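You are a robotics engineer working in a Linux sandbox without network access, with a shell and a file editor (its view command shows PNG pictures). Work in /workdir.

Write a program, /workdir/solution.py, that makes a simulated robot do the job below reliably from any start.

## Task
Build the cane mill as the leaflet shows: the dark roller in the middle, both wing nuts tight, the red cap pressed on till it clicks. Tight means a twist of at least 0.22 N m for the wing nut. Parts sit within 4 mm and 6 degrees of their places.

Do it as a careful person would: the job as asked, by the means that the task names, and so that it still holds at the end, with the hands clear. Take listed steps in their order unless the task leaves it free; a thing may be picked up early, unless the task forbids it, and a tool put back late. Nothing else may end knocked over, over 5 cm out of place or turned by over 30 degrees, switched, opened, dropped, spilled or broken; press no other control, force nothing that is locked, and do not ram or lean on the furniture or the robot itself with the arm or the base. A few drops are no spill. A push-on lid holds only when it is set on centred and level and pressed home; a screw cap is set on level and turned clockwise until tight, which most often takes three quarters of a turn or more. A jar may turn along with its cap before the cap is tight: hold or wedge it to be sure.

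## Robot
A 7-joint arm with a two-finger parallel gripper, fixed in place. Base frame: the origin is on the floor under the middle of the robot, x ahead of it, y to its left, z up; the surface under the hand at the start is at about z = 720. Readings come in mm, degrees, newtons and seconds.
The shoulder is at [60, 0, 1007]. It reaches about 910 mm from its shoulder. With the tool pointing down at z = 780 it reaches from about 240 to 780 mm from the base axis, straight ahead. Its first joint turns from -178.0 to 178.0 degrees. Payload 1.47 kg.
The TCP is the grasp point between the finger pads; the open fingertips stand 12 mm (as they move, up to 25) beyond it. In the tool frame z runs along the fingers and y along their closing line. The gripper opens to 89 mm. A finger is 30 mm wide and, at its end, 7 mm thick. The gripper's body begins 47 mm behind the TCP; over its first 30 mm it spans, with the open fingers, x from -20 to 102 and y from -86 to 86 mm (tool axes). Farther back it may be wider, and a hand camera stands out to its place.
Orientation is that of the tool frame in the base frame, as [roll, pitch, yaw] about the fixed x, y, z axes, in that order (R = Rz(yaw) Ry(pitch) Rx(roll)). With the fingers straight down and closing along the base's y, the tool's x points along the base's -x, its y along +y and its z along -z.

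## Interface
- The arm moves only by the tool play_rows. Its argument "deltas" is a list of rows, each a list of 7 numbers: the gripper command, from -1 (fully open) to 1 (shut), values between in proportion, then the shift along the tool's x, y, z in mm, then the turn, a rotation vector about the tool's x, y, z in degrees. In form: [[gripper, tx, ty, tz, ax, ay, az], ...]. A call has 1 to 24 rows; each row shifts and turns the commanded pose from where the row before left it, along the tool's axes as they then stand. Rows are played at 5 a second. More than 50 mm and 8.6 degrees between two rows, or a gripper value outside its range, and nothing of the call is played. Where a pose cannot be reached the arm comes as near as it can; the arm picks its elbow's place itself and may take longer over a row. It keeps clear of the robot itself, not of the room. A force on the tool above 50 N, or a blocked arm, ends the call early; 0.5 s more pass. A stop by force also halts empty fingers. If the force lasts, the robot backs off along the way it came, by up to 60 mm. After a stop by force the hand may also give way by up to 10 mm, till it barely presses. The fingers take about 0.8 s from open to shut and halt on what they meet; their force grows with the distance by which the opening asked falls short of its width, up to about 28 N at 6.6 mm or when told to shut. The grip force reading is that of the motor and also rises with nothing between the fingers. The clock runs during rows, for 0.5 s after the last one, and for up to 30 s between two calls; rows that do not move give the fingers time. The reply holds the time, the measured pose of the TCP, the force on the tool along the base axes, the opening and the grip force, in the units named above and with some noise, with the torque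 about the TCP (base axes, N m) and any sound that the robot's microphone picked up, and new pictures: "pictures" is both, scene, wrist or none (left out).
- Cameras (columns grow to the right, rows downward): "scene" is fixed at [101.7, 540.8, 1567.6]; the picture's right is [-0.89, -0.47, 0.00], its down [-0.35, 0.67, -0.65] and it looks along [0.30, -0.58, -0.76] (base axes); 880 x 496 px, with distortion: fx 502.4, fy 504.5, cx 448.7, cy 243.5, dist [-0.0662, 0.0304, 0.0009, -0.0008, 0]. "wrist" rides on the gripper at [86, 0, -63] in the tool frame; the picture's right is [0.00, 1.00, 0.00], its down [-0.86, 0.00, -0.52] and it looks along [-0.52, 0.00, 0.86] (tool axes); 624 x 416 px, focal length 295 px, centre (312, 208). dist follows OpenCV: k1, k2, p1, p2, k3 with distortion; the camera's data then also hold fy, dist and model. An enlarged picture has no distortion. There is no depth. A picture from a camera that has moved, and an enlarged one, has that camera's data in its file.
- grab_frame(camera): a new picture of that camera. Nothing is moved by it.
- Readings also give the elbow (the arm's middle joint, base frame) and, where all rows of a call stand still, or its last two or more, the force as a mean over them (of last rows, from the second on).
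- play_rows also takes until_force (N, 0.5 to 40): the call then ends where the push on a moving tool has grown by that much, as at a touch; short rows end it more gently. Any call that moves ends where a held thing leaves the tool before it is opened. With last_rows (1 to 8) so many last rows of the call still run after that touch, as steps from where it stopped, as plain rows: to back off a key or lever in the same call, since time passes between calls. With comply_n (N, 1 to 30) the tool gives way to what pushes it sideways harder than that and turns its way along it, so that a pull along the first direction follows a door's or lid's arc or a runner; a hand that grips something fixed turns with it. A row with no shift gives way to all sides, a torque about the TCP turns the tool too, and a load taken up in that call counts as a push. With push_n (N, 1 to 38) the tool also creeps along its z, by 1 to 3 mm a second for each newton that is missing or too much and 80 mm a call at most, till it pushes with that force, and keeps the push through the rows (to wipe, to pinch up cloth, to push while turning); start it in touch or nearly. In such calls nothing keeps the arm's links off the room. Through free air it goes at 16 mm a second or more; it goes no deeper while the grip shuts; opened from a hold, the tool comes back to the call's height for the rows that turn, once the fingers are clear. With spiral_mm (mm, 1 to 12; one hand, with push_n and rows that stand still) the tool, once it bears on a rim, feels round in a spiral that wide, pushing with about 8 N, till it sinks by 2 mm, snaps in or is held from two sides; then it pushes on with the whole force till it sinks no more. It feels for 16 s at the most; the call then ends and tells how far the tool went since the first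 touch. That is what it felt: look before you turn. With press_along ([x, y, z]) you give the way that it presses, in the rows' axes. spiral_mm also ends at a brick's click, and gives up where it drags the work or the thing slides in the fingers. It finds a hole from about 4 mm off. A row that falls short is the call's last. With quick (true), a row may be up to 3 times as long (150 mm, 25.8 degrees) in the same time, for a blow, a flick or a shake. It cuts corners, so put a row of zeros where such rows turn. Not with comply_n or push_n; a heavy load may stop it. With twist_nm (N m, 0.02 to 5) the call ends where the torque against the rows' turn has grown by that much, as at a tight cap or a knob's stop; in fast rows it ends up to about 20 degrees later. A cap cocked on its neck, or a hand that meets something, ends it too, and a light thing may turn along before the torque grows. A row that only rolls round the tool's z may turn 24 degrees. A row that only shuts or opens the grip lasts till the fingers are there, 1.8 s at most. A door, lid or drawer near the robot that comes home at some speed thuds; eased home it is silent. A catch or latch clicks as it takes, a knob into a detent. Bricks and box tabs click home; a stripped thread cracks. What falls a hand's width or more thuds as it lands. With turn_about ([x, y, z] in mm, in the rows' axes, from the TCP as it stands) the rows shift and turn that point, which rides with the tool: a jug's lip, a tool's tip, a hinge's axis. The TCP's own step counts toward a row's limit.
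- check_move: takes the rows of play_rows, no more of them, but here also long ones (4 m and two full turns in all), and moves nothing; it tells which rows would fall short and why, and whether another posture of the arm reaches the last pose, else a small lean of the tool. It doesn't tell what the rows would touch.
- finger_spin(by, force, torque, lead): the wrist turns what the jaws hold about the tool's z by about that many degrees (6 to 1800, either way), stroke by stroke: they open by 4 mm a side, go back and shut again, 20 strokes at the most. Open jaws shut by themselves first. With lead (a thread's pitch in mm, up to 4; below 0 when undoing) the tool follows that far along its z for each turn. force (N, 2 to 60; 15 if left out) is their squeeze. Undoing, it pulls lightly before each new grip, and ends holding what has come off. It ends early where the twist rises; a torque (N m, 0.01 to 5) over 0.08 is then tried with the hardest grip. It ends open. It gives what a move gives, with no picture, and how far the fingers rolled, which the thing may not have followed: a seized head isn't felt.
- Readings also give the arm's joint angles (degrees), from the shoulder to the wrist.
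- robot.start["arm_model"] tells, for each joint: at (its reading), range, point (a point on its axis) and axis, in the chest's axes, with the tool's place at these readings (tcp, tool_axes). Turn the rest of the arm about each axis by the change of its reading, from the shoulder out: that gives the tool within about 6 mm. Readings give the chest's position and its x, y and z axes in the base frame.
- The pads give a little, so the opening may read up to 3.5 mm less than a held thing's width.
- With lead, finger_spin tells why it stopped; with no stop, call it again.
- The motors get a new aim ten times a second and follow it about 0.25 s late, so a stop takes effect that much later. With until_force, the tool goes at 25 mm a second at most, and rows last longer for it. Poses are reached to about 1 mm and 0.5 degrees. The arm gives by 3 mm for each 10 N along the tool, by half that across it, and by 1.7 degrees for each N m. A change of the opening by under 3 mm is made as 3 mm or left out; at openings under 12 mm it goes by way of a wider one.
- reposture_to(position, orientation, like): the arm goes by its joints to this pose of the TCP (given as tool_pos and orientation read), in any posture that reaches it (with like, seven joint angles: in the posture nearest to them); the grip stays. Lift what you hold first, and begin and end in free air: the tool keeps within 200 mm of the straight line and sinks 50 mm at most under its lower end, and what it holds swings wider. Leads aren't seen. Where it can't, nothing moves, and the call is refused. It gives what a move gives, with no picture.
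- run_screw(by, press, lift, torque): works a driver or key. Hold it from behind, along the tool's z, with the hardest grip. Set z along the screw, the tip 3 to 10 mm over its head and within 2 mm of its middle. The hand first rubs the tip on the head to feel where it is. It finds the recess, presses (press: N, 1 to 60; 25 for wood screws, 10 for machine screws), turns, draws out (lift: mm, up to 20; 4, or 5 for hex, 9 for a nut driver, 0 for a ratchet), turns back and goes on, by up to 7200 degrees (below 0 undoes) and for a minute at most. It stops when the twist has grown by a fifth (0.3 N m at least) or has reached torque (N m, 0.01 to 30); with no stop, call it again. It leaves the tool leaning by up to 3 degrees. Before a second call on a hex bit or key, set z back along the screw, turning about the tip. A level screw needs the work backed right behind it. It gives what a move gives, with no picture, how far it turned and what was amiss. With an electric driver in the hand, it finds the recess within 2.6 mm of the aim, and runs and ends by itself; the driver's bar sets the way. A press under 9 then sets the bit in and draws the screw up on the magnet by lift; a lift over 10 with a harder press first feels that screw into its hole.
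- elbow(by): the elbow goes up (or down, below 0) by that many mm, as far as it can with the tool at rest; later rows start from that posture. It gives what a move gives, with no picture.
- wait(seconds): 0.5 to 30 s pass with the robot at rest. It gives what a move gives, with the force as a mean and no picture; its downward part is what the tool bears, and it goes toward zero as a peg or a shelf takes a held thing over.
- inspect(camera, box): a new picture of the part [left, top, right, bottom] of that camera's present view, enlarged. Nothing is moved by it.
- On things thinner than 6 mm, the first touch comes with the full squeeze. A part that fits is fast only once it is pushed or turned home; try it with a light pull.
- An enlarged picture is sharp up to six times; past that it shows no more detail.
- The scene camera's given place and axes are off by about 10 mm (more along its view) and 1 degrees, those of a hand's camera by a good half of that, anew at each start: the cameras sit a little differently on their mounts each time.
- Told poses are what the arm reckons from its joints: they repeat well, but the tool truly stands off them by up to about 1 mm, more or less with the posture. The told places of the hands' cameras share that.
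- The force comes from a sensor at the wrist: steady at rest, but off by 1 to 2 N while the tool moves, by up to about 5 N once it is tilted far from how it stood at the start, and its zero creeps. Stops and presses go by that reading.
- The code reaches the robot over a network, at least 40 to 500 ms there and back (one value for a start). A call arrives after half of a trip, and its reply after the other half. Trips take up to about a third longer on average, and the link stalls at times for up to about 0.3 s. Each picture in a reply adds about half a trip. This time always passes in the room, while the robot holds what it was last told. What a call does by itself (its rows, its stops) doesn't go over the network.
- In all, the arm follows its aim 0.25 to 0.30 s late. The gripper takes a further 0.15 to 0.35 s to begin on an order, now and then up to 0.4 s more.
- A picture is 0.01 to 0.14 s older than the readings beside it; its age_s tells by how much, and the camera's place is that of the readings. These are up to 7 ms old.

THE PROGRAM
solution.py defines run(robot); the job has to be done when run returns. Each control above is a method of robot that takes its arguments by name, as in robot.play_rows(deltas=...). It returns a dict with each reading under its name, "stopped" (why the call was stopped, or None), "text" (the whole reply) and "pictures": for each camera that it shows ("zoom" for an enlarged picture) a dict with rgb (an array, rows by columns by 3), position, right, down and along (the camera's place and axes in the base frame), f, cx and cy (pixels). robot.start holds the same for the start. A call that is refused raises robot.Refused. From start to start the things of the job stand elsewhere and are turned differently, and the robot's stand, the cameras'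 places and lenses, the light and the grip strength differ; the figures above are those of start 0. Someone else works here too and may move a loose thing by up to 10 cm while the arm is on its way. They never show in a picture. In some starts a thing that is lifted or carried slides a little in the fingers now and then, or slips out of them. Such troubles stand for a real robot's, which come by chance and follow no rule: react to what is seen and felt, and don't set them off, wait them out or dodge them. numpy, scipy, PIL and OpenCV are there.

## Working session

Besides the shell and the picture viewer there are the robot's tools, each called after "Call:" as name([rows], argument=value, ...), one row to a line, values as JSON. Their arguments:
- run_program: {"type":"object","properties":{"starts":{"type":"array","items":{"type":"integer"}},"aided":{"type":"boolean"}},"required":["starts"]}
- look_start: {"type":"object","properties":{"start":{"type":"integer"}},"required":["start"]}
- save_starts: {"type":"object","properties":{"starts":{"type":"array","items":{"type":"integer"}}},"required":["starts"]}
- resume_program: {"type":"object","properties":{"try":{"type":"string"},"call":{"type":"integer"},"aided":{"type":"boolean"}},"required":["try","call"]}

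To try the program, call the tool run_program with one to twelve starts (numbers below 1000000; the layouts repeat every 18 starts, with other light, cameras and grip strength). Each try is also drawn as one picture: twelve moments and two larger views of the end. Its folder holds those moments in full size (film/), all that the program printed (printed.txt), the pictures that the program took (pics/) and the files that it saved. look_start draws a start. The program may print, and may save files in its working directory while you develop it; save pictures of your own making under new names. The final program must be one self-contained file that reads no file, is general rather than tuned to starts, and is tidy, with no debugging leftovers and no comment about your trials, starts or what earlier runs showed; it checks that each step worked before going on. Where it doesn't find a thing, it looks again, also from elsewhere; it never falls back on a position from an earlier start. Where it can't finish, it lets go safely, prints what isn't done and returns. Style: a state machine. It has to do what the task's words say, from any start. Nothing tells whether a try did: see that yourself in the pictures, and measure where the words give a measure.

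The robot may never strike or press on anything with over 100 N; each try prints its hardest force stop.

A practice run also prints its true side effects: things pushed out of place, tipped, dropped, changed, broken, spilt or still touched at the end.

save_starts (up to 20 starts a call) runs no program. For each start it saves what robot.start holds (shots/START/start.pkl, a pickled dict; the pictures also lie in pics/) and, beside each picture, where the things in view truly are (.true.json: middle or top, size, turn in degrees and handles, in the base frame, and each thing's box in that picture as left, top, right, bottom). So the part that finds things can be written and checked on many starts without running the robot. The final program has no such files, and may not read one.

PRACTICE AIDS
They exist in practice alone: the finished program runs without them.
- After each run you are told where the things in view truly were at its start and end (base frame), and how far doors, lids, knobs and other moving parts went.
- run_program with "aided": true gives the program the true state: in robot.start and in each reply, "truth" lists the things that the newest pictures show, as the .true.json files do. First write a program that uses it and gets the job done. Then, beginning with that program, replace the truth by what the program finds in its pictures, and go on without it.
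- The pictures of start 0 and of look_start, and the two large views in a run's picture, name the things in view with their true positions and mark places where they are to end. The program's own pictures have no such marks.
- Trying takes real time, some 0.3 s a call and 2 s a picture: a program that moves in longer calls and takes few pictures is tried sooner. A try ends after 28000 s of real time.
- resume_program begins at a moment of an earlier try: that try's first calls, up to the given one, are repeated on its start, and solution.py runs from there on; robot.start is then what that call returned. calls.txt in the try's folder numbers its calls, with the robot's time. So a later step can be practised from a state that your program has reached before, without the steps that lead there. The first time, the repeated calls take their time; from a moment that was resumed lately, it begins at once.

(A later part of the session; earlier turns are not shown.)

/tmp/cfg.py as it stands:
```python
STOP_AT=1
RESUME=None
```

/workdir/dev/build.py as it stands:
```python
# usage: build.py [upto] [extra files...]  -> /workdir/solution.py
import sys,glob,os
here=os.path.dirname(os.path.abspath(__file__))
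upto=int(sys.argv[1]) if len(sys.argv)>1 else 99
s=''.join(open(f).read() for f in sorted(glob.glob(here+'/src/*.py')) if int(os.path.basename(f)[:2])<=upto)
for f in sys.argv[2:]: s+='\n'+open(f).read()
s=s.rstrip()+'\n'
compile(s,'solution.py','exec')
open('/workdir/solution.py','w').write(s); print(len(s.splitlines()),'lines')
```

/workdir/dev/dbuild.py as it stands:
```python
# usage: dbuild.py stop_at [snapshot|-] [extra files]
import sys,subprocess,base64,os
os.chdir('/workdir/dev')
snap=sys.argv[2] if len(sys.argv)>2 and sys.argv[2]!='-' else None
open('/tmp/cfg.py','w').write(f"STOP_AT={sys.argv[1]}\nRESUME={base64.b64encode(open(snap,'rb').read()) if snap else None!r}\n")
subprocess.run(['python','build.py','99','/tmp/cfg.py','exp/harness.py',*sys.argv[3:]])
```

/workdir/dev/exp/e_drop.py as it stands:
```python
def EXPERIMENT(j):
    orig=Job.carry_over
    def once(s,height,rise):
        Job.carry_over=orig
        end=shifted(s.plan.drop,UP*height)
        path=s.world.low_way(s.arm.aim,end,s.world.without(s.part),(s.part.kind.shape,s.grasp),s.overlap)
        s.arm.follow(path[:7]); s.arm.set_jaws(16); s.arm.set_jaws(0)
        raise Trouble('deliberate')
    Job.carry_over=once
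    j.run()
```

```bash
cd /workdir/dev; cat src/45_planning.py
```

```text
# --------------------------------------------------------------------------------------
# Planning: where the hand fits, and how to hold a part
# --------------------------------------------------------------------------------------

HOVER = 90.0            # the hand comes straight down on a part from this height
STEEPEST = 61.0         # the most that the tool may lean
LEAN_COST = 0.06        # for each degree


@dataclass(eq=False)
class Hold:
    """A way to hold a part: the tool's pose in the part's frame."""
    grip: Grip
    tool: np.ndarray
    cost: float
    straight: bool          # fit to build the part in with
    rough: bool = False     # the part may turn anyhow as the fingers shut


@dataclass(eq=False)
class Way:
    """How the tool leaves a pose: straight up to a corner, and on to a pose over everything."""
    corner: np.ndarray
    top: np.ndarray
    joints: np.ndarray      # at the top


@dataclass(eq=False)
class Plan:
    """Take a thing with the tool at pick, and let go of it with the tool at drop."""
    thing: Thing
    hold: Hold
    pick: np.ndarray
    opening: float
    drop: np.ndarray
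    cost: float


@functools.lru_cache(maxsize=None)
def holds(kind):
    found = []
    swings = [0, 180] + [s * t for s in SIDES for t in (10, 20, 33, 45, 57, 70, 80, 90, 105, 123, 135, 150)]
    for rank, grip in enumerate(kind.grips):
        inward = -UP if grip.across[2] == 0 else Y
        frame = np.c_[np.cross(grip.across, inward), grip.across, inward]
        phases = range(0, kind.period or 1, 15 if grip.round else 180)
        for phase, swing, bite, side in itertools.product(phases, swings, grip.bites, (0, 6, -6, 11, -11)):
            if side == 0 or swing % 90:
                tool = (pose(grip.at, turn(UP * phase) @ frame @ turn(Y * swing))
                        @ pose((side, 0, bite - fingertip(grip.width))))
                cost = 2 * min(rank, 1) + 0.4 * (grip.bites[0] - bite) + 0.15 * abs(side)
                straight = rank < 2 and abs(swing) <= 45 if kind is STRAINERS else rank == swing == 0
                found.append(Hold(grip, tool, cost, straight))
    return found


def copies(T, period):
    """The poses that come to the same for a thing with this period."""
    return [T @ pose(yaw=yaw) for yaw in range(0, 360, period or 15)]


def leans(hold, places):
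    """How far the tool leans with a hold on a part at each place; endless if it is too far or too low."""
    upward = (places @ hold.tool)[:, 2]
    angles = np.degrees(np.arccos(np.clip(-upward[:, 2], -1, 1)))
    lowest = (upward[:, :3] @ finger_shape(hold.grip.width).corners.T).min(1) + upward[:, 3]
    return np.where((angles < STEEPEST) & (lowest > TABLE + 1.1), angles, np.inf)


class World:
    """The things on the table, and the room that they leave for the arm."""

    def __init__(self, kinematics):
        self.kinematics, self.things, self.table = kinematics, [], None
        self.failed_holds = []
        self.picks = {}         # by thing and hold, as far as they have been worked out

    def all(self, kind):
        return [t for t in self.things if t.kind is kind]

    def loose(self, kind=None):
        return [t for t in self.things if t.kind.grips and not t.built_in and kind in (None, t.kind)]

    def movable(self):
        return [t for t in self.things if not t.built_in and t.kind not in (MILL, SHEET)]

    def missing(self):
        return [k for k in LOOSE_KINDS if len(self.all(k)) < k.count]

    def without(self, *things):
        return [t for t in self.things if t not in things]

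    @staticmethod
    def clearance(body, things, most):
        return min([most] + [gap(body, t.body, most) for t in things])

    def posture(self, tools, near, margin):
        """Joint angles for poses that follow each other, with the wrist and forearm clear; or None."""
        near = self.kinematics.solve(tools[:1])[0][0] if near is None else near
        angles, joints, reached = self.kinematics.solve(tools, near, margin)
        if not reached.all() or np.abs(np.diff(angles, axis=0)).max(initial=0) > 45:
            return None
        line = np.vstack([np.r_[np.linspace(j[3], j[5], 12), np.linspace(j[5], apply(tool, UP * -190), 5)]
                          for j, tool in zip(joints, tools)])
        room = 65 + 10 * margin
        if line[:, 2].min() < TABLE + room or any(
                t.kind.shape.nearest(apply(inverse(t.pose), line), room) < room for t in self.things):
            return None
        return angles

    def ceiling(self):
        """The level over which the arm may go by its joints, sinking as it may."""
        return max([TABLE + 160] + [heights(t.body)[1] for t in self.things if t.kind is not SHEET]) + 65

    def vantage(self, point, out, left):
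        """A tool pose over everything from which the camera sees a point, looking so far out and left."""
        azimuth, radius = polar_of(pose(point))[:2]
        z = self.ceiling() + 20
        out = np.clip(out, *np.degrees(np.arctan2((radius - 620, radius - 400), z + 95 - point[2])))
        tool = polar_pose(azimuth, 0, 0, 31 + out, left, 0)
        camera = tool @ NOMINAL_HAND_EYE
        tool = shifted(tool, point - camera[:3, 3])
        return shifted(tool, camera[:3, 2] * (z - tool[2, 3]) / camera[2, 2])

    def way_up(self, tool, rise, things, load=None, near=None, margin=1.0):
        """A way from a pose, straight up by rise at least; load is a body in the tool's frame.

        Plans keep a margin, which may be given up when they are carried out.
        """
        bodies = [(finger_shape(40.0), pose()), (hand_shape(FULL_OPENING), pose())] + [load] * bool(load)
        full = max(rise, self.ceiling() - min(heights((shape, tool @ T))[0] for shape, T in bodies))
        azimuth, radius, z, *attitude = polar_of(tool)
        radii = sorted({float(np.clip(radius, 300, 600)), 600, 540, 470, 400}, key=lambda r: abs(r - radius))
        for r, up in itertools.product(radii, (full, (full + rise) / 2, rise)):
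            corner, top = shifted(tool, UP * up), polar_pose(azimuth, r, z + full, *attitude)
            angles = self.posture([tool, *between(tool, corner, 60), *between(corner, top, 60)], near, margin)
            if angles is not None and all(self.clearance((shape, at @ T), things, 12) >= 7 + 5 * margin
                                          for at in between(corner, top, 20) for shape, T in bodies):
                return Way(corner, top, angles[-1])
        return None

    def low_way(self, start, end, things, load, sag):
        """Poses from start to end that keep just over the things; None if the arm cannot follow them.

        The load, a body in the tool's frame, is given room to slide down by sag.
        """
        relief = np.full((len(MAP_Y), len(MAP_X)), TABLE)
        for corners in (apply(t.pose, solid.corners) for t in things for solid in t.kind.shape.solids):
            under = cells_in(cv2.convexHull(np.float32(corners[:, :2]))[:, 0])
            relief[under] = np.maximum(relief[under], corners[:, 2].max())
        relief = ndimage.maximum_filter(relief, 13) + 12
        hand = np.vstack([finger_shape(40.0).samples, hand_shape(60.0).samples])
        course, levels = [start, *round_about(start, end)], []
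        for T in course:
            points = np.vstack([apply(T, hand), apply(T @ load[1], load[0].samples) - UP * sag])
            cells = (points[:, 1::-1] - (MAP_Y[0], MAP_X[0])).T / CELL
            ground = ndimage.map_coordinates(relief, cells, order=0, mode="nearest")
            levels.append(T[2, 3] + (ground - points[:, 2]).max())
        levels = ndimage.maximum_filter1d(levels, 3)
        levels = np.minimum(np.maximum.accumulate(levels), np.maximum.accumulate(levels[::-1])[::-1])
        course = [shifted(T, UP * (level - T[2, 3])) for T, level in zip(course, levels)]
        path = between(start, shifted(start, UP * 20), 10)
        for T in (*course, end):
            path += between(path[-1], T, 32)
        if any(gap((hand_shape(60.0), T), (ROBOT_COLUMN, pose()), 25) < 25 for T in course):
            return None
        return None if self.posture(path, self.kinematics.solve(path)[0], 0.5) is None else path

    def crowding(self, tool, openings, part, things):
        """A cost for how tight it is for the hand round a part (a body) and over it; None if it does not fit."""
        fixed = [t for t in things if t.built_in or t.kind is MILL]
        loose = [t for t in things if t not in fixed]
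        hand, cost = hand_shape(max(openings)), 0.0
        if heights((hand, tool))[0] < TABLE + 6 or gap((hand, tool), (ROBOT_COLUMN, pose()), 30) < 30:
            return None
        if gap((hand, tool), part, 4) < 4 or gap((finger_shape(min(openings) + 3), tool), part, 0.3) < 0.3:
            return None
        limits = [(hand, fixed, 3, 20), (hand, loose, 4, 20)]
        for fingers in map(finger_shape, openings):
            limits += [(fingers, fixed, 0.8, 4), (fingers, loose, 1.5, 8)]
            if heights((fingers, tool))[0] < TABLE + 1.1:
                return None
        for shape, near, least, ample in limits:
            room = self.clearance((shape, tool), near, ample)
            if room < least:
                return None
            cost += 2 * (1 - room / ample) ** 2
        for z in range(15, 200, 20):
            if any(self.clearance((shape, shifted(tool, UP * z)), near, least) < least
                   for shape, near, least, _ in limits):
                return None
        return cost

    def best_pose(self, kind, hold, places, things, plays, rise):
        """The cheapest (cost, tool, opening) for a hold on a part at one of the places, or None."""
        costs = LEAN_COST * leans(hold, places)
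        places, costs = places[np.isfinite(costs)], costs[np.isfinite(costs)]
        if not len(places):
            return None
        tools = places @ hold.tool
        q, _, reached = self.kinematics.solve(tools)
        costs += (q[:, 6] / 150) ** 4 + 2 * (np.abs(q[:, 5]) < 12) + np.where(reached, 0, np.inf)
        best, budget, load = None, np.inf, (kind.shape, inverse(hold.tool))
        for k, (rank, play) in itertools.product(np.argsort(costs), enumerate(plays)):
            if costs[k] + rank < budget:
                openings = hold.grip.width, min(hold.grip.width + 2 * play, FULL_OPENING)
                tight = self.crowding(tools[k], openings, (kind.shape, places[k]), things)
                if tight is None or costs[k] + rank + tight >= budget:
                    continue
                if self.way_up(tools[k], rise, things, load):
                    best = costs[k] + rank + tight, tools[k], openings[1]
                    budget = best[0] - 0.3
                else:
                    costs[k] = np.inf
        return best

    def can_take(self, kind, T, things):
        sources = np.array(copies(T, kind.period))
        return any(self.best_pose(kind, hold, sources, things, (4,), HOVER) for hold in holds(kind) if hold.grip.lifts)

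    def transfer(self, thing, places, rise=HOVER, straight=False, budget=30.0):
        """The cheapest plan that takes a thing to one of the places, or None."""
        kind, others, best = thing.kind, self.without(thing), None
        sources, places = np.array(copies(thing.pose, kind.period)), np.array(places)
        costs = {hold: hold.cost + 3 * self.failed_holds.count(hold)
                 for hold in holds(kind) if (hold.straight if straight else hold.grip.lifts)}
        least = {hold: cost + LEAN_COST * (leans(hold, sources).min() + leans(hold, places).min())
                 for hold, cost in costs.items()}
        for hold in sorted(least, key=least.get):
            if least[hold] >= budget:
                break
            if (thing, hold) not in self.picks:
                self.picks[thing, hold] = self.best_pose(kind, hold, sources, others, (8, 4), HOVER)
            pick = self.picks[thing, hold]
            drop = pick and self.best_pose(kind, hold, places, others, (3.5,), rise)
            if drop and costs[hold] + pick[0] + drop[0] < budget:
                best = Plan(thing, hold, pick[1], pick[2], drop[1], costs[hold] + pick[0] + drop[0])
                budget = best.cost - 0.5
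        return best

    def slide(self, thing):
        """A plan that slides a thing along the table to where it can be lifted, or None."""
        kind, others = thing.kind, self.without(thing)
        sources, room = np.array(copies(thing.pose, kind.period)), self.clearance(thing.body, others, 6) - 1
        picks = [(hold, self.best_pose(kind, hold, sources, others, (8, 4), HOVER)) for hold in holds(kind)
                 if not hold.grip.lifts and not hold.tool[0, 2] and hold not in self.failed_holds]
        picks = sorted(((hold, *pick) for hold, pick in picks if pick), key=lambda p: p[0].cost + p[1])[:6]
        for distance, (x, y) in itertools.product((30, 60, 100, 150) if picks else (), circle(1, sides=12)):
            path = [np.array([x, y, 0]) * d for d in range(10, distance + 1, 10)]
            bodies = [(kind.shape, shifted(thing.pose, d)) for d in path]
            if (min(self.clearance(body, others, 6) for body in bodies) > room
                    and self.from_edge(thing.middle + path[-1]) > 50 and self.can_take(kind, bodies[-1][1], others)):
                for hold, cost, tool, opening in picks:
                    if self.way_up(shifted(tool, path[-1]), HOVER, others) and None not in (
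                            self.crowding(shifted(tool, d), (hold.grip.width, opening), body, others)
                            for d, body in zip(path, bodies)):
                        return Plan(thing, hold, tool, opening, shifted(tool, path[-1]), cost)
        return None

    def grabs(self, thing):
        """(cost, width, tool pose) for all the ways to shut the fingers on what stands out of a thing."""
        points = apply(thing.pose, thing.kind.shape.samples) - thing.middle
        chance = np.random.default_rng(len(self.failed_holds))      # another choice after each failure
        for yaw, lean, cant in itertools.product(range(0, 360, 15), range(-60, 61, 15), (0, 15, -15)):
            R = turn(UP * yaw) @ turn((cant, lean, 0)) @ TOOL_DOWN
            x, y, z = (points @ R).T
            for side, bite in itertools.product((0, 6, -6, 11, -11), (6, 2, -2, -6)):
                span = y[(np.abs(x - side) < 15) & (z < bite)]
                if len(span) > 10 and z.min() < bite - 4 and np.ptp(span) < FULL_OPENING - 6:
                    width = float(np.ceil(np.ptp(span)))
                    at = thing.middle + R @ (side, (span.min() + span.max()) / 2, bite - fingertip(width))
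                    yield (LEAN_COST * abs(lean) + 0.1 * (abs(cant) + abs(side)) - 0.25 * bite + 0.03 * width
                           + 0.3 * (np.ptp(y) - width) + chance.uniform(0, 1)), width, pose(at, R)

    def grab(self, thing):
        """A plan that takes a thing out of a tight place anyhow, or None."""
        shape, others = thing.kind.shape, self.without(thing)
        obstacles = np.vstack([apply(t.pose, t.kind.shape.samples) for t in others])
        obstacles = obstacles[np.linalg.norm(obstacles - thing.middle, axis=1) < 220]
        for cost, width, tool in sorted(self.grabs(thing), key=lambda grab: grab[0]):
            hold = Hold(Grip(tuple(shape.middle), width, ()), inverse(thing.pose) @ tool, cost, False, True)
            near = apply(inverse(tool), obstacles)
            if (finger_shape(width + 5).nearest(near, 1) > 0.8 and hand_shape(width + 5).nearest(near, 4) > 3
                    and self.crowding(tool, (width, width + 5), thing.body, others) is not None
                    and self.way_up(tool, HOVER, others, (shape, inverse(hold.tool)))):
                return Plan(thing, hold, tool, width + 5, tool, cost)
        return None

    def from_edge(self, point):
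        return cv2.pointPolygonTest(np.float32(self.table), tuple(point[:2]), True)

    def free_spots(self, thing, most=4):
        """Places on the table with much room round them, well within reach."""
        spots = np.array([polar_pose(azimuth, radius, TABLE, 0, 0, 0)[:3, 3]
                          for azimuth in range(-66, 67, 3) for radius in range(350, 620, 20)])
        inside = np.array([self.from_edge(spot) for spot in spots])
        room = np.min([cKDTree(apply(t.pose, t.kind.shape.samples)[:, :2]).query(spots[:, :2])[0]
                       for t in self.without(thing)], axis=0)
        score = np.minimum(np.minimum(room, inside), 140) - 0.02 * np.linalg.norm(spots - thing.middle, axis=1)
        score -= 0.15 * np.abs(np.linalg.norm((spots - SHOULDER)[:, :2], axis=1) - 470)
        score[np.minimum(room, inside - 20) < thing.kind.shape.radius / 2 + 25] = -np.inf
        chosen = []
        while len(chosen) < most and np.isfinite(score.max()):
            chosen.append(spots[score.argmax()])
            score[np.linalg.norm(spots - chosen[-1], axis=1) < 100] = -np.inf
        return chosen

    def stages(self, thing):
        """Sets of places from which a thing may be easier to build in, the most promising first."""
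        kind, shape, spots = thing.kind, thing.kind.shape, self.free_spots(thing)

        def on_table(*ways, towards=-1.0):
            for spot in spots:
                places = [resting(shape, turn(UP * yaw) @ R, *spot[:2]) for yaw in range(0, 360, 15) for R in ways]
                yield [T for T in places if unit((SHOULDER - spot)[:2]) @ T[:2, 2] >= towards]

        def tilted(angle):
            axes = {grip.across for grip in kind.grips if grip.across[2] == 0} | {(int(kind.period > 0), 0, 0)}
            return [turn(np.multiply(axis, s * angle)) for s in SIDES for axis in axes if any(axis)]

        yield from on_table(np.eye(3))
        if kind.rights and thing.tilt > kind.rights:
            yield from on_table(*tilted(kind.rights))
        lying = tilted(90) if kind.period in (0, 90) else tilts(90, -90)
        yield from on_table(*lying, towards=0.6)        # its top to the robot: so it is easiest to stand up
        yield from on_table(*lying)
        yield from on_table(thing.pose[:3, :3])

    def stands(self, strainer, goals):
        """The stages for a strainer: it does not stand by itself, but lying on something narrow it can be tipped up."""
        others, level = self.without(strainer), np.array([pose((0, 0, TABLE + 99), R) for R in tilts(90, -90)])
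        fitting = [hold for hold in holds(STRAINERS) if hold.straight and leans(hold, level).min() < 50
                   and hold not in self.failed_holds and self.best_pose(STRAINERS, hold, goals, others, (3.5,), HOVER)]
        fitting = sorted(fitting, key=lambda hold: hold.cost)[:6]
        stands = [t for t in self.loose(BUSHES) + self.loose(GEARS) + self.all(BLOCK)
                  if t.tilt < 5 and np.linalg.norm((t.middle - strainer.middle)[:2]) > 30]
        for stand in sorted(stands, key=lambda t: abs(polar_of(t.pose)[1] - 540)):
            places = [resting(STRAINER, turn(UP * yaw) @ turn(X * 90), *stand.middle[:2], heights(stand.body)[1])
                      for yaw in range(0, 360, 30)]
            yield [T for T in places if any(self.best_pose(STRAINERS, hold, np.array(copies(T, 180)), others, (8,), HOVER)
                                            for hold in fitting)]

    def trapped(self, newcomer):
        """The loose parts that touch the mill, or could not be taken once a newcomer is built in."""
        mill = [t for t in self.things if t.built_in or t.kind is MILL] + [newcomer]
        return [t for t in self.loose() if gap(t.body, newcomer.body, 200) < 200
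                and (self.clearance(t.body, mill, 2) < 2 or not self.can_take(t.kind, t.pose, mill))]

    def plan_for(self, step, goal):
        """A plan that builds a part in, or else one that prepares for that; and which it is."""
        self.picks, parts, best = {}, self.loose(step.kind), None
        places = np.array(copies(shifted(goal, UP * step.release), 0 if step.kind is NUTS else step.kind.period))
        budget = 22 if step.kind is STRAINERS else 14       # past this cost, a part is set down in a better way first
        neighbours = [t for t in self.loose() if t not in parts and self.clearance(t.body, parts, 60) < 60]
        trapped = self.trapped(Thing(step.kind, goal, True))
        for group, last_resort in ((trapped, trapped), (parts, ()), (neighbours, parts)):
            for part in (t for t in group if t in parts):
                best = self.transfer(part, places, step.entries[0] + 15, True, best.cost if best else budget) or best
            if best:
                return best, True
            stages = [self.stands(t, places) if t.kind is STRAINERS else self.stages(t) for t in group]
            for stage in itertools.zip_longest(*stages):
                for part, spots in zip(group, stage):
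                    best = spots and self.transfer(part, spots, budget=best.cost if best else 30) or best
                if best:
                    return best, False
            best = next(filter(None, itertools.chain(map(self.slide, group), map(self.grab, last_resort))), None)
            if best:
                return best, False
        raise Trouble(f"the {step.kind.name} cannot be taken")
```

```bash
cd /workdir/dev; python dbuild.py 1 - exp/e_drop.py; free -g | head -2
```

```text
2478 lines
               total        used        free      shared  buff/cache   available
Mem:               3           0           3           0           0           3
```

Call:
run_program(starts=[91,100,99,90])

```text
start 91: the program ran to its end; ended at 592 s after 256 calls; force stops 0; side effects: none; picture: runs/044_start91/film.png
truly, at the start (base frame, mm): pale roller middle [481.0, 379.0, 786.0], turned -72.0 degrees; brass bush middle [416.0, -72.0, 731.0], turned 20.0 degrees; brass bush middle [375.0, 107.0, 731.0], turned 177.0 degrees; brass bush middle [404.0, 198.0, 731.0], turned 102.0 degrees; black pillar middle [556.0, -390.0, 757.0], turned 145.0 degrees; brass bush middle [414.0, 2.0, 731.0], turned -174.0 degrees; brass bush middle [323.0, -10.0, 731.0], turned 11.0 degrees; brass bush middle [430.0, 127.0, 731.0], turned 63.0 degrees; dark king roller middle [748.0, 131.0, 798.0], turned -119.0 degrees; red head beam middle [338.0, -376.0, 726.0], turned -88.0 degrees; yellow gear middle [424.0, -203.0, 731.0], turned 164.0 degrees; yellow gear middle [475.0, -384.0, 731.0], turned -137.0 degrees; black pillar middle [496.0, -509.0, 757.0], turned 18.0 degrees; yellow gear middle [589.0, -631.0, 731.0], turned -173.0 degrees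; mill crank middle [371.0, -605.0, 751.0], turned 49.0 degrees; juice strainer middle [319.0, -184.0, 744.0], turned -95.0 degrees
truly, at the end (base frame, mm): pale roller middle [481.0, 379.0, 786.0], turned -72.0 degrees; brass bush middle [457.0, 289.0, 731.0], turned 126.0 degrees; brass bush middle [375.0, 107.0, 731.0], turned 177.0 degrees; brass bush middle [404.0, 198.0, 731.0], turned 102.0 degrees; black pillar middle [556.0, -390.0, 757.0], turned 145.0 degrees; brass bush middle [414.0, 2.0, 731.0], turned -174.0 degrees; brass bush middle [323.0, -10.0, 731.0], turned 11.0 degrees; brass bush middle [430.0, 127.0, 731.0], turned 63.0 degrees; dark king roller middle [748.0, 131.0, 798.0], turned -119.0 degrees; red head beam middle [338.0, -376.0, 726.0], turned -88.0 degrees; yellow gear middle [348.0, 321.0, 731.0], turned -45.0 degrees; yellow gear middle [475.0, -384.0, 731.0], turned -137.0 degrees; yellow gear middle [589.0, -631.0, 731.0], turned -173.0 degrees; mill crank middle [371.0, -605.0, 751.0], turned 49.0 degrees; juice strainer middle [419.0, -119.0, 722.0], turned -5.0 degrees; pale roller middle [517.0, 90.0, 792.0], turned -71.0 degrees
built 0 calls 256 real 1103s cpu 337s

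start 100: the program ran to its end; ended at 676 s after 300 calls; force stops 0; side effects: none; picture: runs/044_start100/film.png
truly, at the start (base frame, mm): pale roller middle [336.0, 527.0, 786.0], turned 45.0 degrees; brass bush middle [343.0, 265.0, 731.0], turned -77.0 degrees; brass bush middle [608.0, 135.0, 731.0], turned -111.0 degrees; brass bush middle [416.0, 355.0, 731.0], turned -136.0 degrees; black pillar middle [303.0, -107.0, 757.0], turned 118.0 degrees; brass bush middle [233.0, 362.0, 731.0], turned -123.0 degrees; brass bush middle [304.0, 112.0, 731.0], turned 28.0 degrees; brass bush middle [405.0, 284.0, 731.0], turned -32.0 degrees; dark king roller middle [387.0, 93.0, 798.0], turned 25.0 degrees; red head beam middle [350.0, -258.0, 726.0], turned 173.0 degrees; yellow gear middle [542.0, -195.0, 731.0], turned -42.0 degrees; yellow gear middle [311.0, -415.0, 731.0], turned 105.0 degrees; black pillar middle [649.0, -272.0, 757.0], turned -109.0 degrees; yellow gear middle [386.0, -48.0, 731.0], turned 95.0 degrees; mill crank middle [461.0, -389.0, 751.0], turned -87.0 degrees; juice strainer middle [298.0, -7.0, 744.0], turned -65.0 degrees
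truly, at the end (base frame, mm): pale roller middle [336.0, 527.0, 786.0], turned 45.0 degrees; brass bush middle [343.0, 265.0, 731.0], turned -77.0 degrees; brass bush middle [608.0, 135.0, 731.0], turned -111.0 degrees; brass bush middle [416.0, 355.0, 731.0], turned -136.0 degrees; black pillar middle [303.0, -107.0, 757.0], turned 118.0 degrees; brass bush middle [233.0, 362.0, 731.0], turned -123.0 degrees; brass bush middle [304.0, 112.0, 731.0], turned 28.0 degrees; brass bush middle [405.0, 284.0, 731.0], turned -32.0 degrees; dark king roller middle [327.0, 411.0, 798.0], turned 60.0 degrees; red head beam middle [350.0, -258.0, 726.0], turned 173.0 degrees; yellow gear middle [542.0, -195.0, 731.0], turned -42.0 degrees; yellow gear middle [311.0, -415.0, 731.0], turned 105.0 degrees; black pillar middle [649.0, -272.0, 757.0], turned -109.0 degrees; yellow gear middle [375.0, -349.0, 731.0], turned 105.0 degrees; mill crank middle [461.0, -389.0, 751.0], turned -87.0 degrees; juice strainer middle [430.0, 20.0, 765.0], turned 90.0 degrees
built 1 calls 300 real 1279s cpu 338s

start 99: the program ran to its end; ended at 401 s after 180 calls; force stops 0; side effects: none; picture: runs/044_start99/film.png
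truly, at the start (base frame, mm): pale roller middle [289.0, 623.0, 786.0], turned -110.0 degrees; brass bush middle [751.0, 378.0, 731.0], turned -60.0 degrees; brass bush middle [613.0, 424.0, 731.0], turned 83.0 degrees; brass bush middle [279.0, 312.0, 731.0], turned 161.0 degrees; black pillar middle [714.0, -225.0, 757.0], turned -70.0 degrees; brass bush middle [334.0, 426.0, 731.0], turned -123.0 degrees; brass bush middle [356.0, 296.0, 731.0], turned -86.0 degrees; brass bush middle [326.0, 526.0, 731.0], turned 106.0 degrees; dark king roller middle [640.0, 145.0, 768.0], turned 129.0 degrees; red head beam middle [377.0, -86.0, 726.0], turned 89.0 degrees; yellow gear middle [496.0, -251.0, 731.0], turned 29.0 degrees; yellow gear middle [294.0, -248.0, 731.0], turned 107.0 degrees; black pillar middle [579.0, -44.0, 757.0], turned -109.0 degrees; yellow gear middle [387.0, -278.0, 731.0], turned -52.0 degrees; mill crank middle [467.0, -130.0, 751.0], turned 45.0 degrees; juice strainer middle [375.0, 132.0, 744.0], turned -83.0 degrees
truly, at the end (base frame, mm): pale roller middle [289.0, 623.0, 786.0], turned -110.0 degrees; brass bush middle [751.0, 378.0, 731.0], turned -60.0 degrees; brass bush middle [613.0, 424.0, 731.0], turned 83.0 degrees; brass bush middle [279.0, 312.0, 731.0], turned 161.0 degrees; black pillar middle [714.0, -225.0, 757.0], turned -70.0 degrees; brass bush middle [334.0, 427.0, 731.0], turned -123.0 degrees; brass bush middle [356.0, 296.0, 731.0], turned -86.0 degrees; brass bush middle [326.0, 526.0, 731.0], turned 106.0 degrees; dark king roller middle [640.0, 145.0, 768.0], turned 129.0 degrees; red head beam middle [377.0, -86.0, 726.0], turned 89.0 degrees; yellow gear middle [496.0, -251.0, 731.0], turned 29.0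 degrees; yellow gear middle [294.0, -248.0, 731.0], turned 107.0 degrees; black pillar middle [579.0, -44.0, 757.0], turned -109.0 degrees; yellow gear middle [387.0, -278.0, 731.0], turned -52.0 degrees; mill crank middle [467.0, -130.0, 751.0], turned 45.0 degrees; juice strainer middle [431.0, 120.0, 765.0], turned -89.0 degrees
built 1 calls 180 real 776s cpu 202s

start 90: the program ran to its end; ended at 320 s after 136 calls; force stops 0; side effects: none; picture: runs/044_start90/film.png
truly, at the start (base frame, mm): pale roller middle [516.0, 271.0, 786.0], turned 123.0 degrees; brass bush middle [480.0, 371.0, 731.0], turned 58.0 degrees; brass bush middle [491.0, 115.0, 731.0], turned 29.0 degrees; brass bush middle [407.0, 152.0, 731.0], turned 77.0 degrees; black pillar middle [373.0, -313.0, 757.0], turned 19.0 degrees; brass bush middle [347.0, 184.0, 731.0], turned -88.0 degrees; brass bush middle [466.0, 187.0, 731.0], turned 78.0 degrees; brass bush middle [411.0, 220.0, 731.0], turned -63.0 degrees; dark king roller middle [695.0, 15.0, 798.0], turned -158.0 degrees; red head beam middle [459.0, -288.0, 726.0], turned -99.0 degrees; yellow gear middle [683.0, -197.0, 731.0], turned 127.0 degrees; yellow gear middle [366.0, -419.0, 731.0], turned -114.0 degrees; black pillar middle [552.0, -520.0, 757.0], turned -103.0 degrees; yellow gear middle [467.0, -525.0, 731.0], turned 37.0 degrees; mill crank middle [344.0, -206.0, 751.0], turned 36.0 degrees; juice strainer middle [440.0, 26.0, 744.0], turned -116.0 degrees
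truly, at the end (base frame, mm): pale roller middle [516.0, 271.0, 786.0], turned 123.0 degrees; brass bush middle [480.0, 371.0, 731.0], turned 58.0 degrees; brass bush middle [376.0, 352.0, 731.0], turned 22.0 degrees; brass bush middle [407.0, 152.0, 731.0], turned 77.0 degrees; black pillar middle [373.0, -313.0, 757.0], turned 19.0 degrees; brass bush middle [347.0, 184.0, 731.0], turned -88.0 degrees; brass bush middle [466.0, 187.0, 731.0], turned 78.0 degrees; brass bush middle [411.0, 220.0, 731.0], turned -63.0 degrees; dark king roller middle [695.0, 15.0, 798.0], turned -158.0 degrees; red head beam middle [459.0, -288.0, 726.0], turned -99.0 degrees; yellow gear middle [683.0, -197.0, 731.0], turned 127.0 degrees; yellow gear middle [366.0, -419.0, 731.0], turned -114.0 degrees; black pillar middle [552.0, -520.0, 757.0], turned -103.0 degrees; yellow gear middle [467.0, -525.0, 731.0], turned 37.0 degrees; mill crank middle [344.0, -206.0, 751.0], turned 36.0 degrees; juice strainer middle [488.0, 55.0, 722.0], turned 132.0 degrees
built 0 calls 136 real 675s cpu 239s
```

```bash
cd /workdir/dev; for s in 91 90; do echo == $s; grep -vE "^ +[0-9]+ t[0-9]+ (reposture|rows)" ../runs/044_start$s/log.txt | cut -c1-220 | tail -70; done
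```

```text
== 91
  way low 34 z [84 110 184 206 202 153 94 94]
  155 fit gear s 0.85 d(tool) [0.9 0.7 0.2] rot [-0.1 0.2 -0.1]
159 [505s] CHOOSE strainer
  plan bush [416.4 -71.5 731.5]@0 build=False g0 hc0.0 c0.2 lean 0/0 spin 64/6 to [456.4 288. 750.9]
159 [516s] LOCATE strainer
  163 review wing0.71 stra0.79 bush0.83 moved []
  166 fit bush s 0.84 d(tool) [0.1 0.3 -0.1] rot [-0.1 -0. 0.3]
  166 fit bush s 0.86 d(tool) [0. 0.1 0.] rot [-0. -0. 0.]
166 [543s] PICK strainer
170 [555s] SET_DOWN strainer
  way low 27 z [83 116 156 198 198 175 124 80 55]
  173 fit bush s 0.82 d(tool) [0.8 0.4 -1.] rot [0.1 0.6 -0.3]
177 [575s] CHOOSE strainer
  plan strainer [420.7 -118.3 722.]@90 build=False g3 hc3.7 c3.9 lean 0/0 spin -11/17 to [475.6 -383.5 767.4]
177 [578s] LOCATE strainer
  181 review wing0.74 stra0.78 bush0.88 moved []
  184 fit strainer s 0.82 d(tool) [-0.7 1.7 0.5] rot [0.7 0.5 -2.]
  184 fit x s 0.51 d(tool) [0.7 0.1 -0.9] rot [0.1 0.2 0.5]
  184 fit x s 0.33 d(tool) [-0.4 0.1 0.7] rot [0.5 -0.5 0.2]
  184 fit x s 0.88 d(tool) [0.8 -0.1 -1.1] rot [0.2 0.2 -0.1]
  184 fit x s 0.34 d(tool) [-0.6 0.2 0.7] rot [0.7 -0.7 -0.4]
  184 fit strainer s 0.75 d(tool) [-0.5 0.4 -0.] rot [-0. 0. 0.1]
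185 [593s] CHOOSE strainer
  plan wing nut [327.6 -92.2 729.3]@90 build=False g1 hc2.0 c6.4 lean 0/60 spin 2/-18 to [394.1 -220.7 748.9]
185 [621s] LOCATE strainer
  188 review wing0.77 stra0.80 bush0.90 moved []
  191 fit wing_nut s 0.77 d(tool) [-0. 0.8 -0.4] rot [-0.3 0.3 1.5]
  191 fit wing_nut s 0.79 d(tool) [1.1 -0.6 -0.7] rot [-0.2 0.9 1.5]
  191 fit wing_nut s 0.80 d(tool) [-2.5 0.5 3.2] rot [0.2 0.6 1.6]
  191 fit wing_nut s 0.78 d(tool) [-6.3 1.6 7.3] rot [-0.2 0.3 1.2]
  191 fit wing_nut s 0.79 d(tool) [0. 0.2 -0.] rot [0. -0. -0.]
191 [655s] PICK strainer
195 [666s] SET_DOWN strainer
  way HIGH
197 reposture_to REFUSED it found no way there; nothing moved
  201 fit wing_nut s 0.76 d(tool) [-3.4 -0.2 2.8] rot [0.1 -0.6 -0.]
205 [697s] SEARCH strainer
  215 review stra0.80 gear0.85 stra0.85 moved []
  found [wing nut [400.1 -221.6 732.1]@0 s0.81] missing [] leads []
215 [719s] CHOOSE strainer
215 TROUBLE in choose: the strainer cannot be taken
215 [760s] RECOVER strainer
216 [793s] SEARCH strainer
  226 review wing0.81 stra0.86 bush0.90 moved []
  found [strainer [420.3 -119. 722.9]@95 s0.84] missing [] leads []
226 [837s] CHOOSE strainer
226 TROUBLE in choose: the strainer cannot be taken
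226 [868s] RECOVER strainer
227 [905s] SEARCH strainer
  237 review wing0.83 stra0.84 bush0.89 moved []
  found [strainer [420.7 -118.3 722.]@90 s0.87] missing [] leads []
237 [925s] CHOOSE strainer
  plan strainer [420.7 -118.3 722.]@90 build=False g3 hc3.7 c3.9 lean 0/0 spin -12/17 to [475.6 -383.5 767.4]
237 [929s] LOCATE strainer
  240 review stra0.78 wing0.84 bush0.88 moved []
  243 fit strainer s 0.82 d(tool) [-0.8 1.6 0.4] rot [0.5 0.3 -1.2]
  243 fit x s 0.50 d(tool) [0.7 0.2 -0.9] rot [0.1 0.3 0.4]
  243 fit x s 0.33 d(tool) [-0.3 0.2 0.6] rot [0.4 -0.5 0.3]
  243 fit x s 0.88 d(tool) [1. -0.1 -1.3] rot [0.3 0.3 0.]
  243 fit x s 0.33 d(tool) [-0.5 0.2 0.7] rot [0.6 -0.7 -0.5]
  243 fit strainer s 0.80 d(tool) [-0.6 0.4 -0.] rot [-0. -0. 0.1]
244 [952s] CHOOSE strainer
244 TROUBLE in choose: the strainer cannot be taken
244 [991s] RECOVER strainer
245 [1025s] SEARCH strainer
  255 review wing0.79 stra0.80 bush0.90 moved []
  found [strainer [420.5 -118.9 722.8]@85 s0.82] missing [] leads []
255 [1043s] CHOOSE strainer
255 TROUBLE in choose: the strainer cannot be taken
255 [1070s] RECOVER strainer
== 90
0 [0s] SURVEY strainer
  found 22 min 0.76 missing [] leads []
  he [-2.3 3.3 1.4] mill [578.2 -80.3 720.] -0.13
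60 [200s] CHOOSE strainer
  plan strainer [438.2 25.4 743.6]@0 build=True g0 hc0.0 c1.3 lean 0/0 spin -60/80 to [528.7 -80.2 786.3]
60 [204s] LOCATE strainer
  63 review wing0.82 stra0.92 bush0.93 moved []
  66 fit strainer s 0.92 d(tool) [0.5 -0.1 -0.] rot [0. 0.2 -0.1]
  66 fit strainer s 0.98 d(tool) [0. 0.1 -0.] rot [-0. -0. -0.2]
66 [239s] PICK strainer
70 [251s] SEAT strainer
  way low 27 z [91 91 105 115 121 121 121 121 116]
73 TROUBLE in seat: deliberate
73 [258s] RECOVER strainer
76 [263s] SEARCH strainer
  86 review stra0.44 wing0.81 bush0.82 moved []
  found [strainer [485.8 54. 722.]@90 s0.86] missing [] leads []
86 [280s] CHOOSE strainer
  plan bush [489.1 114.2 733.2]@1 build=False g0 hc0.0 c0.1 lean 1/0 spin -31/3 to [374.5 349.3 750.9]
86 [309s] LOCATE strainer
  89 review stra0.53 bush0.83 bush0.84 moved []
  92 fit bush s 0.81 d(tool) [-0.3 0. 1.1] rot [0.1 0.5 -1.9]
  92 fit bush s 0.84 d(tool) [-0. 0.2 -0.] rot [-0. -0. -0.]
92 [344s] PICK strainer
96 [355s] SET_DOWN strainer
  way low 18 z [68 94 94 118 118 99 70 60]
  98 fit bush s 0.85 d(tool) [-0.5 -0.6 0.] rot [0. -0.5 0.]
102 [374s] CHOOSE strainer
102 TROUBLE in choose: the strainer cannot be taken
102 [404s] RECOVER strainer
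103 [440s] SEARCH strainer
  113 review stra0.46 bush0.77 wing0.82 moved []
  found [strainer [486.5 54.5 722.]@90 s0.84] missing [] leads []
113 [457s] CHOOSE strainer
113 TROUBLE in choose: the strainer cannot be taken
113 [503s] RECOVER strainer
114 [534s] SEARCH strainer
  124 review stra0.48 bush0.72 bush0.81 moved []
  found [strainer [486.2 54.5 722.]@90 s0.83] missing [] leads []
124 [550s] CHOOSE strainer
124 TROUBLE in choose: the strainer cannot be taken
124 [576s] RECOVER strainer
125 [601s] SEARCH strainer
  135 review stra0.45 bush0.75 wing0.83 moved []
  found [strainer [486.7 54.7 722.]@90 s0.86] missing [] leads []
135 [616s] CHOOSE strainer
135 TROUBLE in choose: the strainer cannot be taken
135 [648s] RECOVER strainer
```

```bash
cd /workdir/dev; cat lib.py; cat t_.py; cat t2_.py; grep -n "STRAINER" src/2*.py src/3*.py; ls ../runs/044_start91 | head -80 | tr '\n' ' '
```

```text
import sys; sys.path.insert(0,'/workdir/dev')
import tk,pickle,json,time,glob,os; G=tk.load(50); globals().update(G)
np.set_printoptions(precision=1,suppress=True,linewidth=170)
KINDS={k.name:k for k in (MILL,SHEET,*LOOSE_KINDS)}
def unpack(L,he):
    out=[]
    for d in L:
        C=d['tool']@NOMINAL_HAND_EYE
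        out.append(View(dict(rgb=cv2.imdecode(d['rgb'],1),f=d['f'],cx=d['centre'][0]+.5,cy=d['centre'][1]+.5,position=C[:3,3],right=C[:3,0],down=C[:3,1],along=C[:3,2]),he,d['opening']))
    return out
def world_of(d):
    w=World(Kinematics(d['start'])); w.things=[Thing(KINDS[n],T,b) for n,T,b in d['things']]; w.table=d['table']; return w
def load(f): return pickle.load(open(glob.glob('/workdir/runs/'+f)[0],'rb'))
def pic_view(run,call,he,opening):
    d=glob.glob(f'/workdir/runs/{run}*')[0]
    call-=sum(1 for l in open(d+'/log.txt') if 'REFUSED' in l and int(l.split()[0])<call)
    calls=[int(l.split()[0]) for l in open(d+'/calls.txt') if l.split() and l.split()[0].isdigit() and l.split()[3] in('inspect','grab_frame')]
    files=sorted((f for f in glob.glob(d+'/pics/*.png') if int(os.path.basename(f).split('_')[0])>0),key=lambda f:int(os.path.basename(f).split('_')[0]))
    assert len(calls)==len(files),(len(calls),len(files))
    f=files[calls.index(call)]; j=json.load(open(f[:-3]+'json')); j['rgb']=cv2.imread(f)[...,::-1].copy()
    return View(j,he,opening)
def snap_before(run,call):
    d=glob.glob(f'/workdir/runs/{run}*')[0]
    n=max(n for n in (int(os.path.basename(f)[5:-4]) for f in glob.glob(d+'/snap_*.pkl')) if n<=call)
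    return pickle.load(open(f'{d}/snap_{n}.pkl','rb'))
def fake_job(d):
    j=Job.__new__(Job); j.world=world_of(d); j.mill=j.world.all(MILL)[0]; j.hue=d['hue']; j.steps=leaflet_steps(); j.built=[j.world.things[i] for i in d['built']]; return j
def draw(view,shape,T,others=(),name='/tmp/o.jpg'):
    im=view.rgb.copy(); p,_=view.outline(shape,T,others,most=3000)
    for u in view.project(apply(T,p)): cv2.circle(im,(int(u[0]*16),int(u[1]*16)),9,(0,255,0),-1,cv2.LINE_AA,4)
    cv2.imwrite(name,im[...,::-1])
from lib import *
for run,call in (('043_start90',114),('043_start90',121),('043_start90',155),('043_start90',211),('042_start100',133),('042_start91',109),('042_start99',110),('041_start99',66),('041_start90',66),('042_start90',90)):
    d=snap_before(run,call); w=world_of(d); s=w.all(STRAINERS)[0]; j=fake_job(d); s=j.world.all(STRAINERS)[0]; j.troubles=[1]; j.mistaken=[]
    try: V=[pic_view(run,c,d['he'],88.8) for c in (call-3,call)]
    except Exception as e: print(run,call,'noview'); continue
    old=s.pose.copy(); t=time.time()
    try: j.refit(s,V)
    except Trouble as e: print(e)
    print(run,call,'z was',old[:3,2].round(2).tolist(),'now',s.pose[:3,2].round(2).tolist(),s.middle,'%.1fs'%(time.time()-t))
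from lib import *
def lean(T): return angle_between(T[:3,2],-UP)
for run,call,fix in (('043_start91',95,0),('043_start91',95,180),('042_start100',110,180),('043_start90',114,2),('043_start91',95,2),('042_start99',95,2)):
    d=snap_before(run,call); j=fake_job(d); w=j.world; s=w.all(STRAINERS)[0]; j.troubles=[1]; j.mistaken=[]
    if fix==1: j.refit(s,[pic_view(run,c,d['he'],88.8) for c in (call-3,call)])
    elif fix==2: s.pose=resting(STRAINER,turn(UP*30)@turn(Y*90),*w.free_spots(s)[0][:2])
    else: s.pose=turned(s.pose,s.pose[:3,1]*fix,s.middle); s.pose=s.settled()
    print(run,call,fix)
    for k in range(5):
        t=time.time()
        try: p,b=w.plan_for(j.steps[0],j.mill.pose@j.steps[0].place)
        except Trouble as e: print('  ',e,'%.0fs'%(time.time()-t)); break
        h=p.hold; print(f'   {p.thing.kind.name} {p.thing.middle}@{p.thing.tilt:.0f} b={b} w{h.grip.width} rough={h.rough} c{p.cost:.1f} lean {lean(p.pick):.0f}/{lean(p.drop):.0f} spin {polar_of(p.pick)[5]:.0f}/{polar_of(p.drop)[5]:.0f} {time.time()-t:.0f}s')
        if b or h.rough: break
        p.thing.pose=p.drop@inverse(h.tool)
src/20_shapes.py:68:STRAINER, GRILLE = Shape([box(-22.3, 22.3, -1.95, 1.95, 0, 38, "steel")], 1.0), grille_shape()
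src/25_kinds.py:68:STRAINER_EDGES = Grip((0, 0, 30), 44.6, (9, 5, 0.7), (1, 0, 0))
src/25_kinds.py:69:STRAINERS = Kind("strainer", STRAINER, 1, 180, tilts(0, 90),
src/25_kinds.py:70:                 (Grip((0, 0, 30), 3.9, (14, 8)), STRAINER_EDGES, Grip((0, 0, 8), 44.6, (0.7,), (1, 0, 0)),
src/25_kinds.py:93:LOOSE_KINDS = (STAND, GEARS, BEAMS, CRANKS, PILLARS, KINGS, PALES, BLOCK, BUSHES, CAPS, STRAINERS, NUTS)
src/25_kinds.py:122:        Step("strainer", STRAINERS, pose((SLOT_X, 0, FLOOR), yaw=90), (21,)),
src/35_finding.py:147:                    share = self.level(paint, z, blobs=kind in (NUTS, STRAINERS))
src/35_finding.py:274:        offers = {(BLOCK, STRAINERS): [(0, 0, 4.6)]}
calls.txt film film.png log.txt ov_0066_strainer.jpg ov_0092_strainer.jpg ov_0092_x.jpg ov_0114_strainer.jpg ov_0114_x.jpg ov_0121_strainer.jpg ov_0121_x.jpg ov_0128_strainer.jpg ov_0128_x.jpg ov_0148_gear.jpg ov_0155_gear.jpg ov_0166_bush.jpg ov_0173_bush.jpg ov_0184_strainer.jpg ov_0184_x.jpg ov_0191_wing_nut.jpg ov_0201_wing_nut.jpg ov_0243_strainer.jpg ov_0243_x.jpg pics printed.txt search108.pkl search142.pkl search215.pkl search226.pkl search237.pkl search255.pkl search86.pkl snap_108.pkl snap_115.pkl snap_122.pkl snap_129.pkl snap_142.pkl snap_159.pkl snap_177.pkl snap_185.pkl snap_215.pkl snap_226.pkl snap_237.pkl snap_244.pkl snap_255.pkl snap_60.pkl snap_86.pkl solution.py stops.txt sweep1.pkl 
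```

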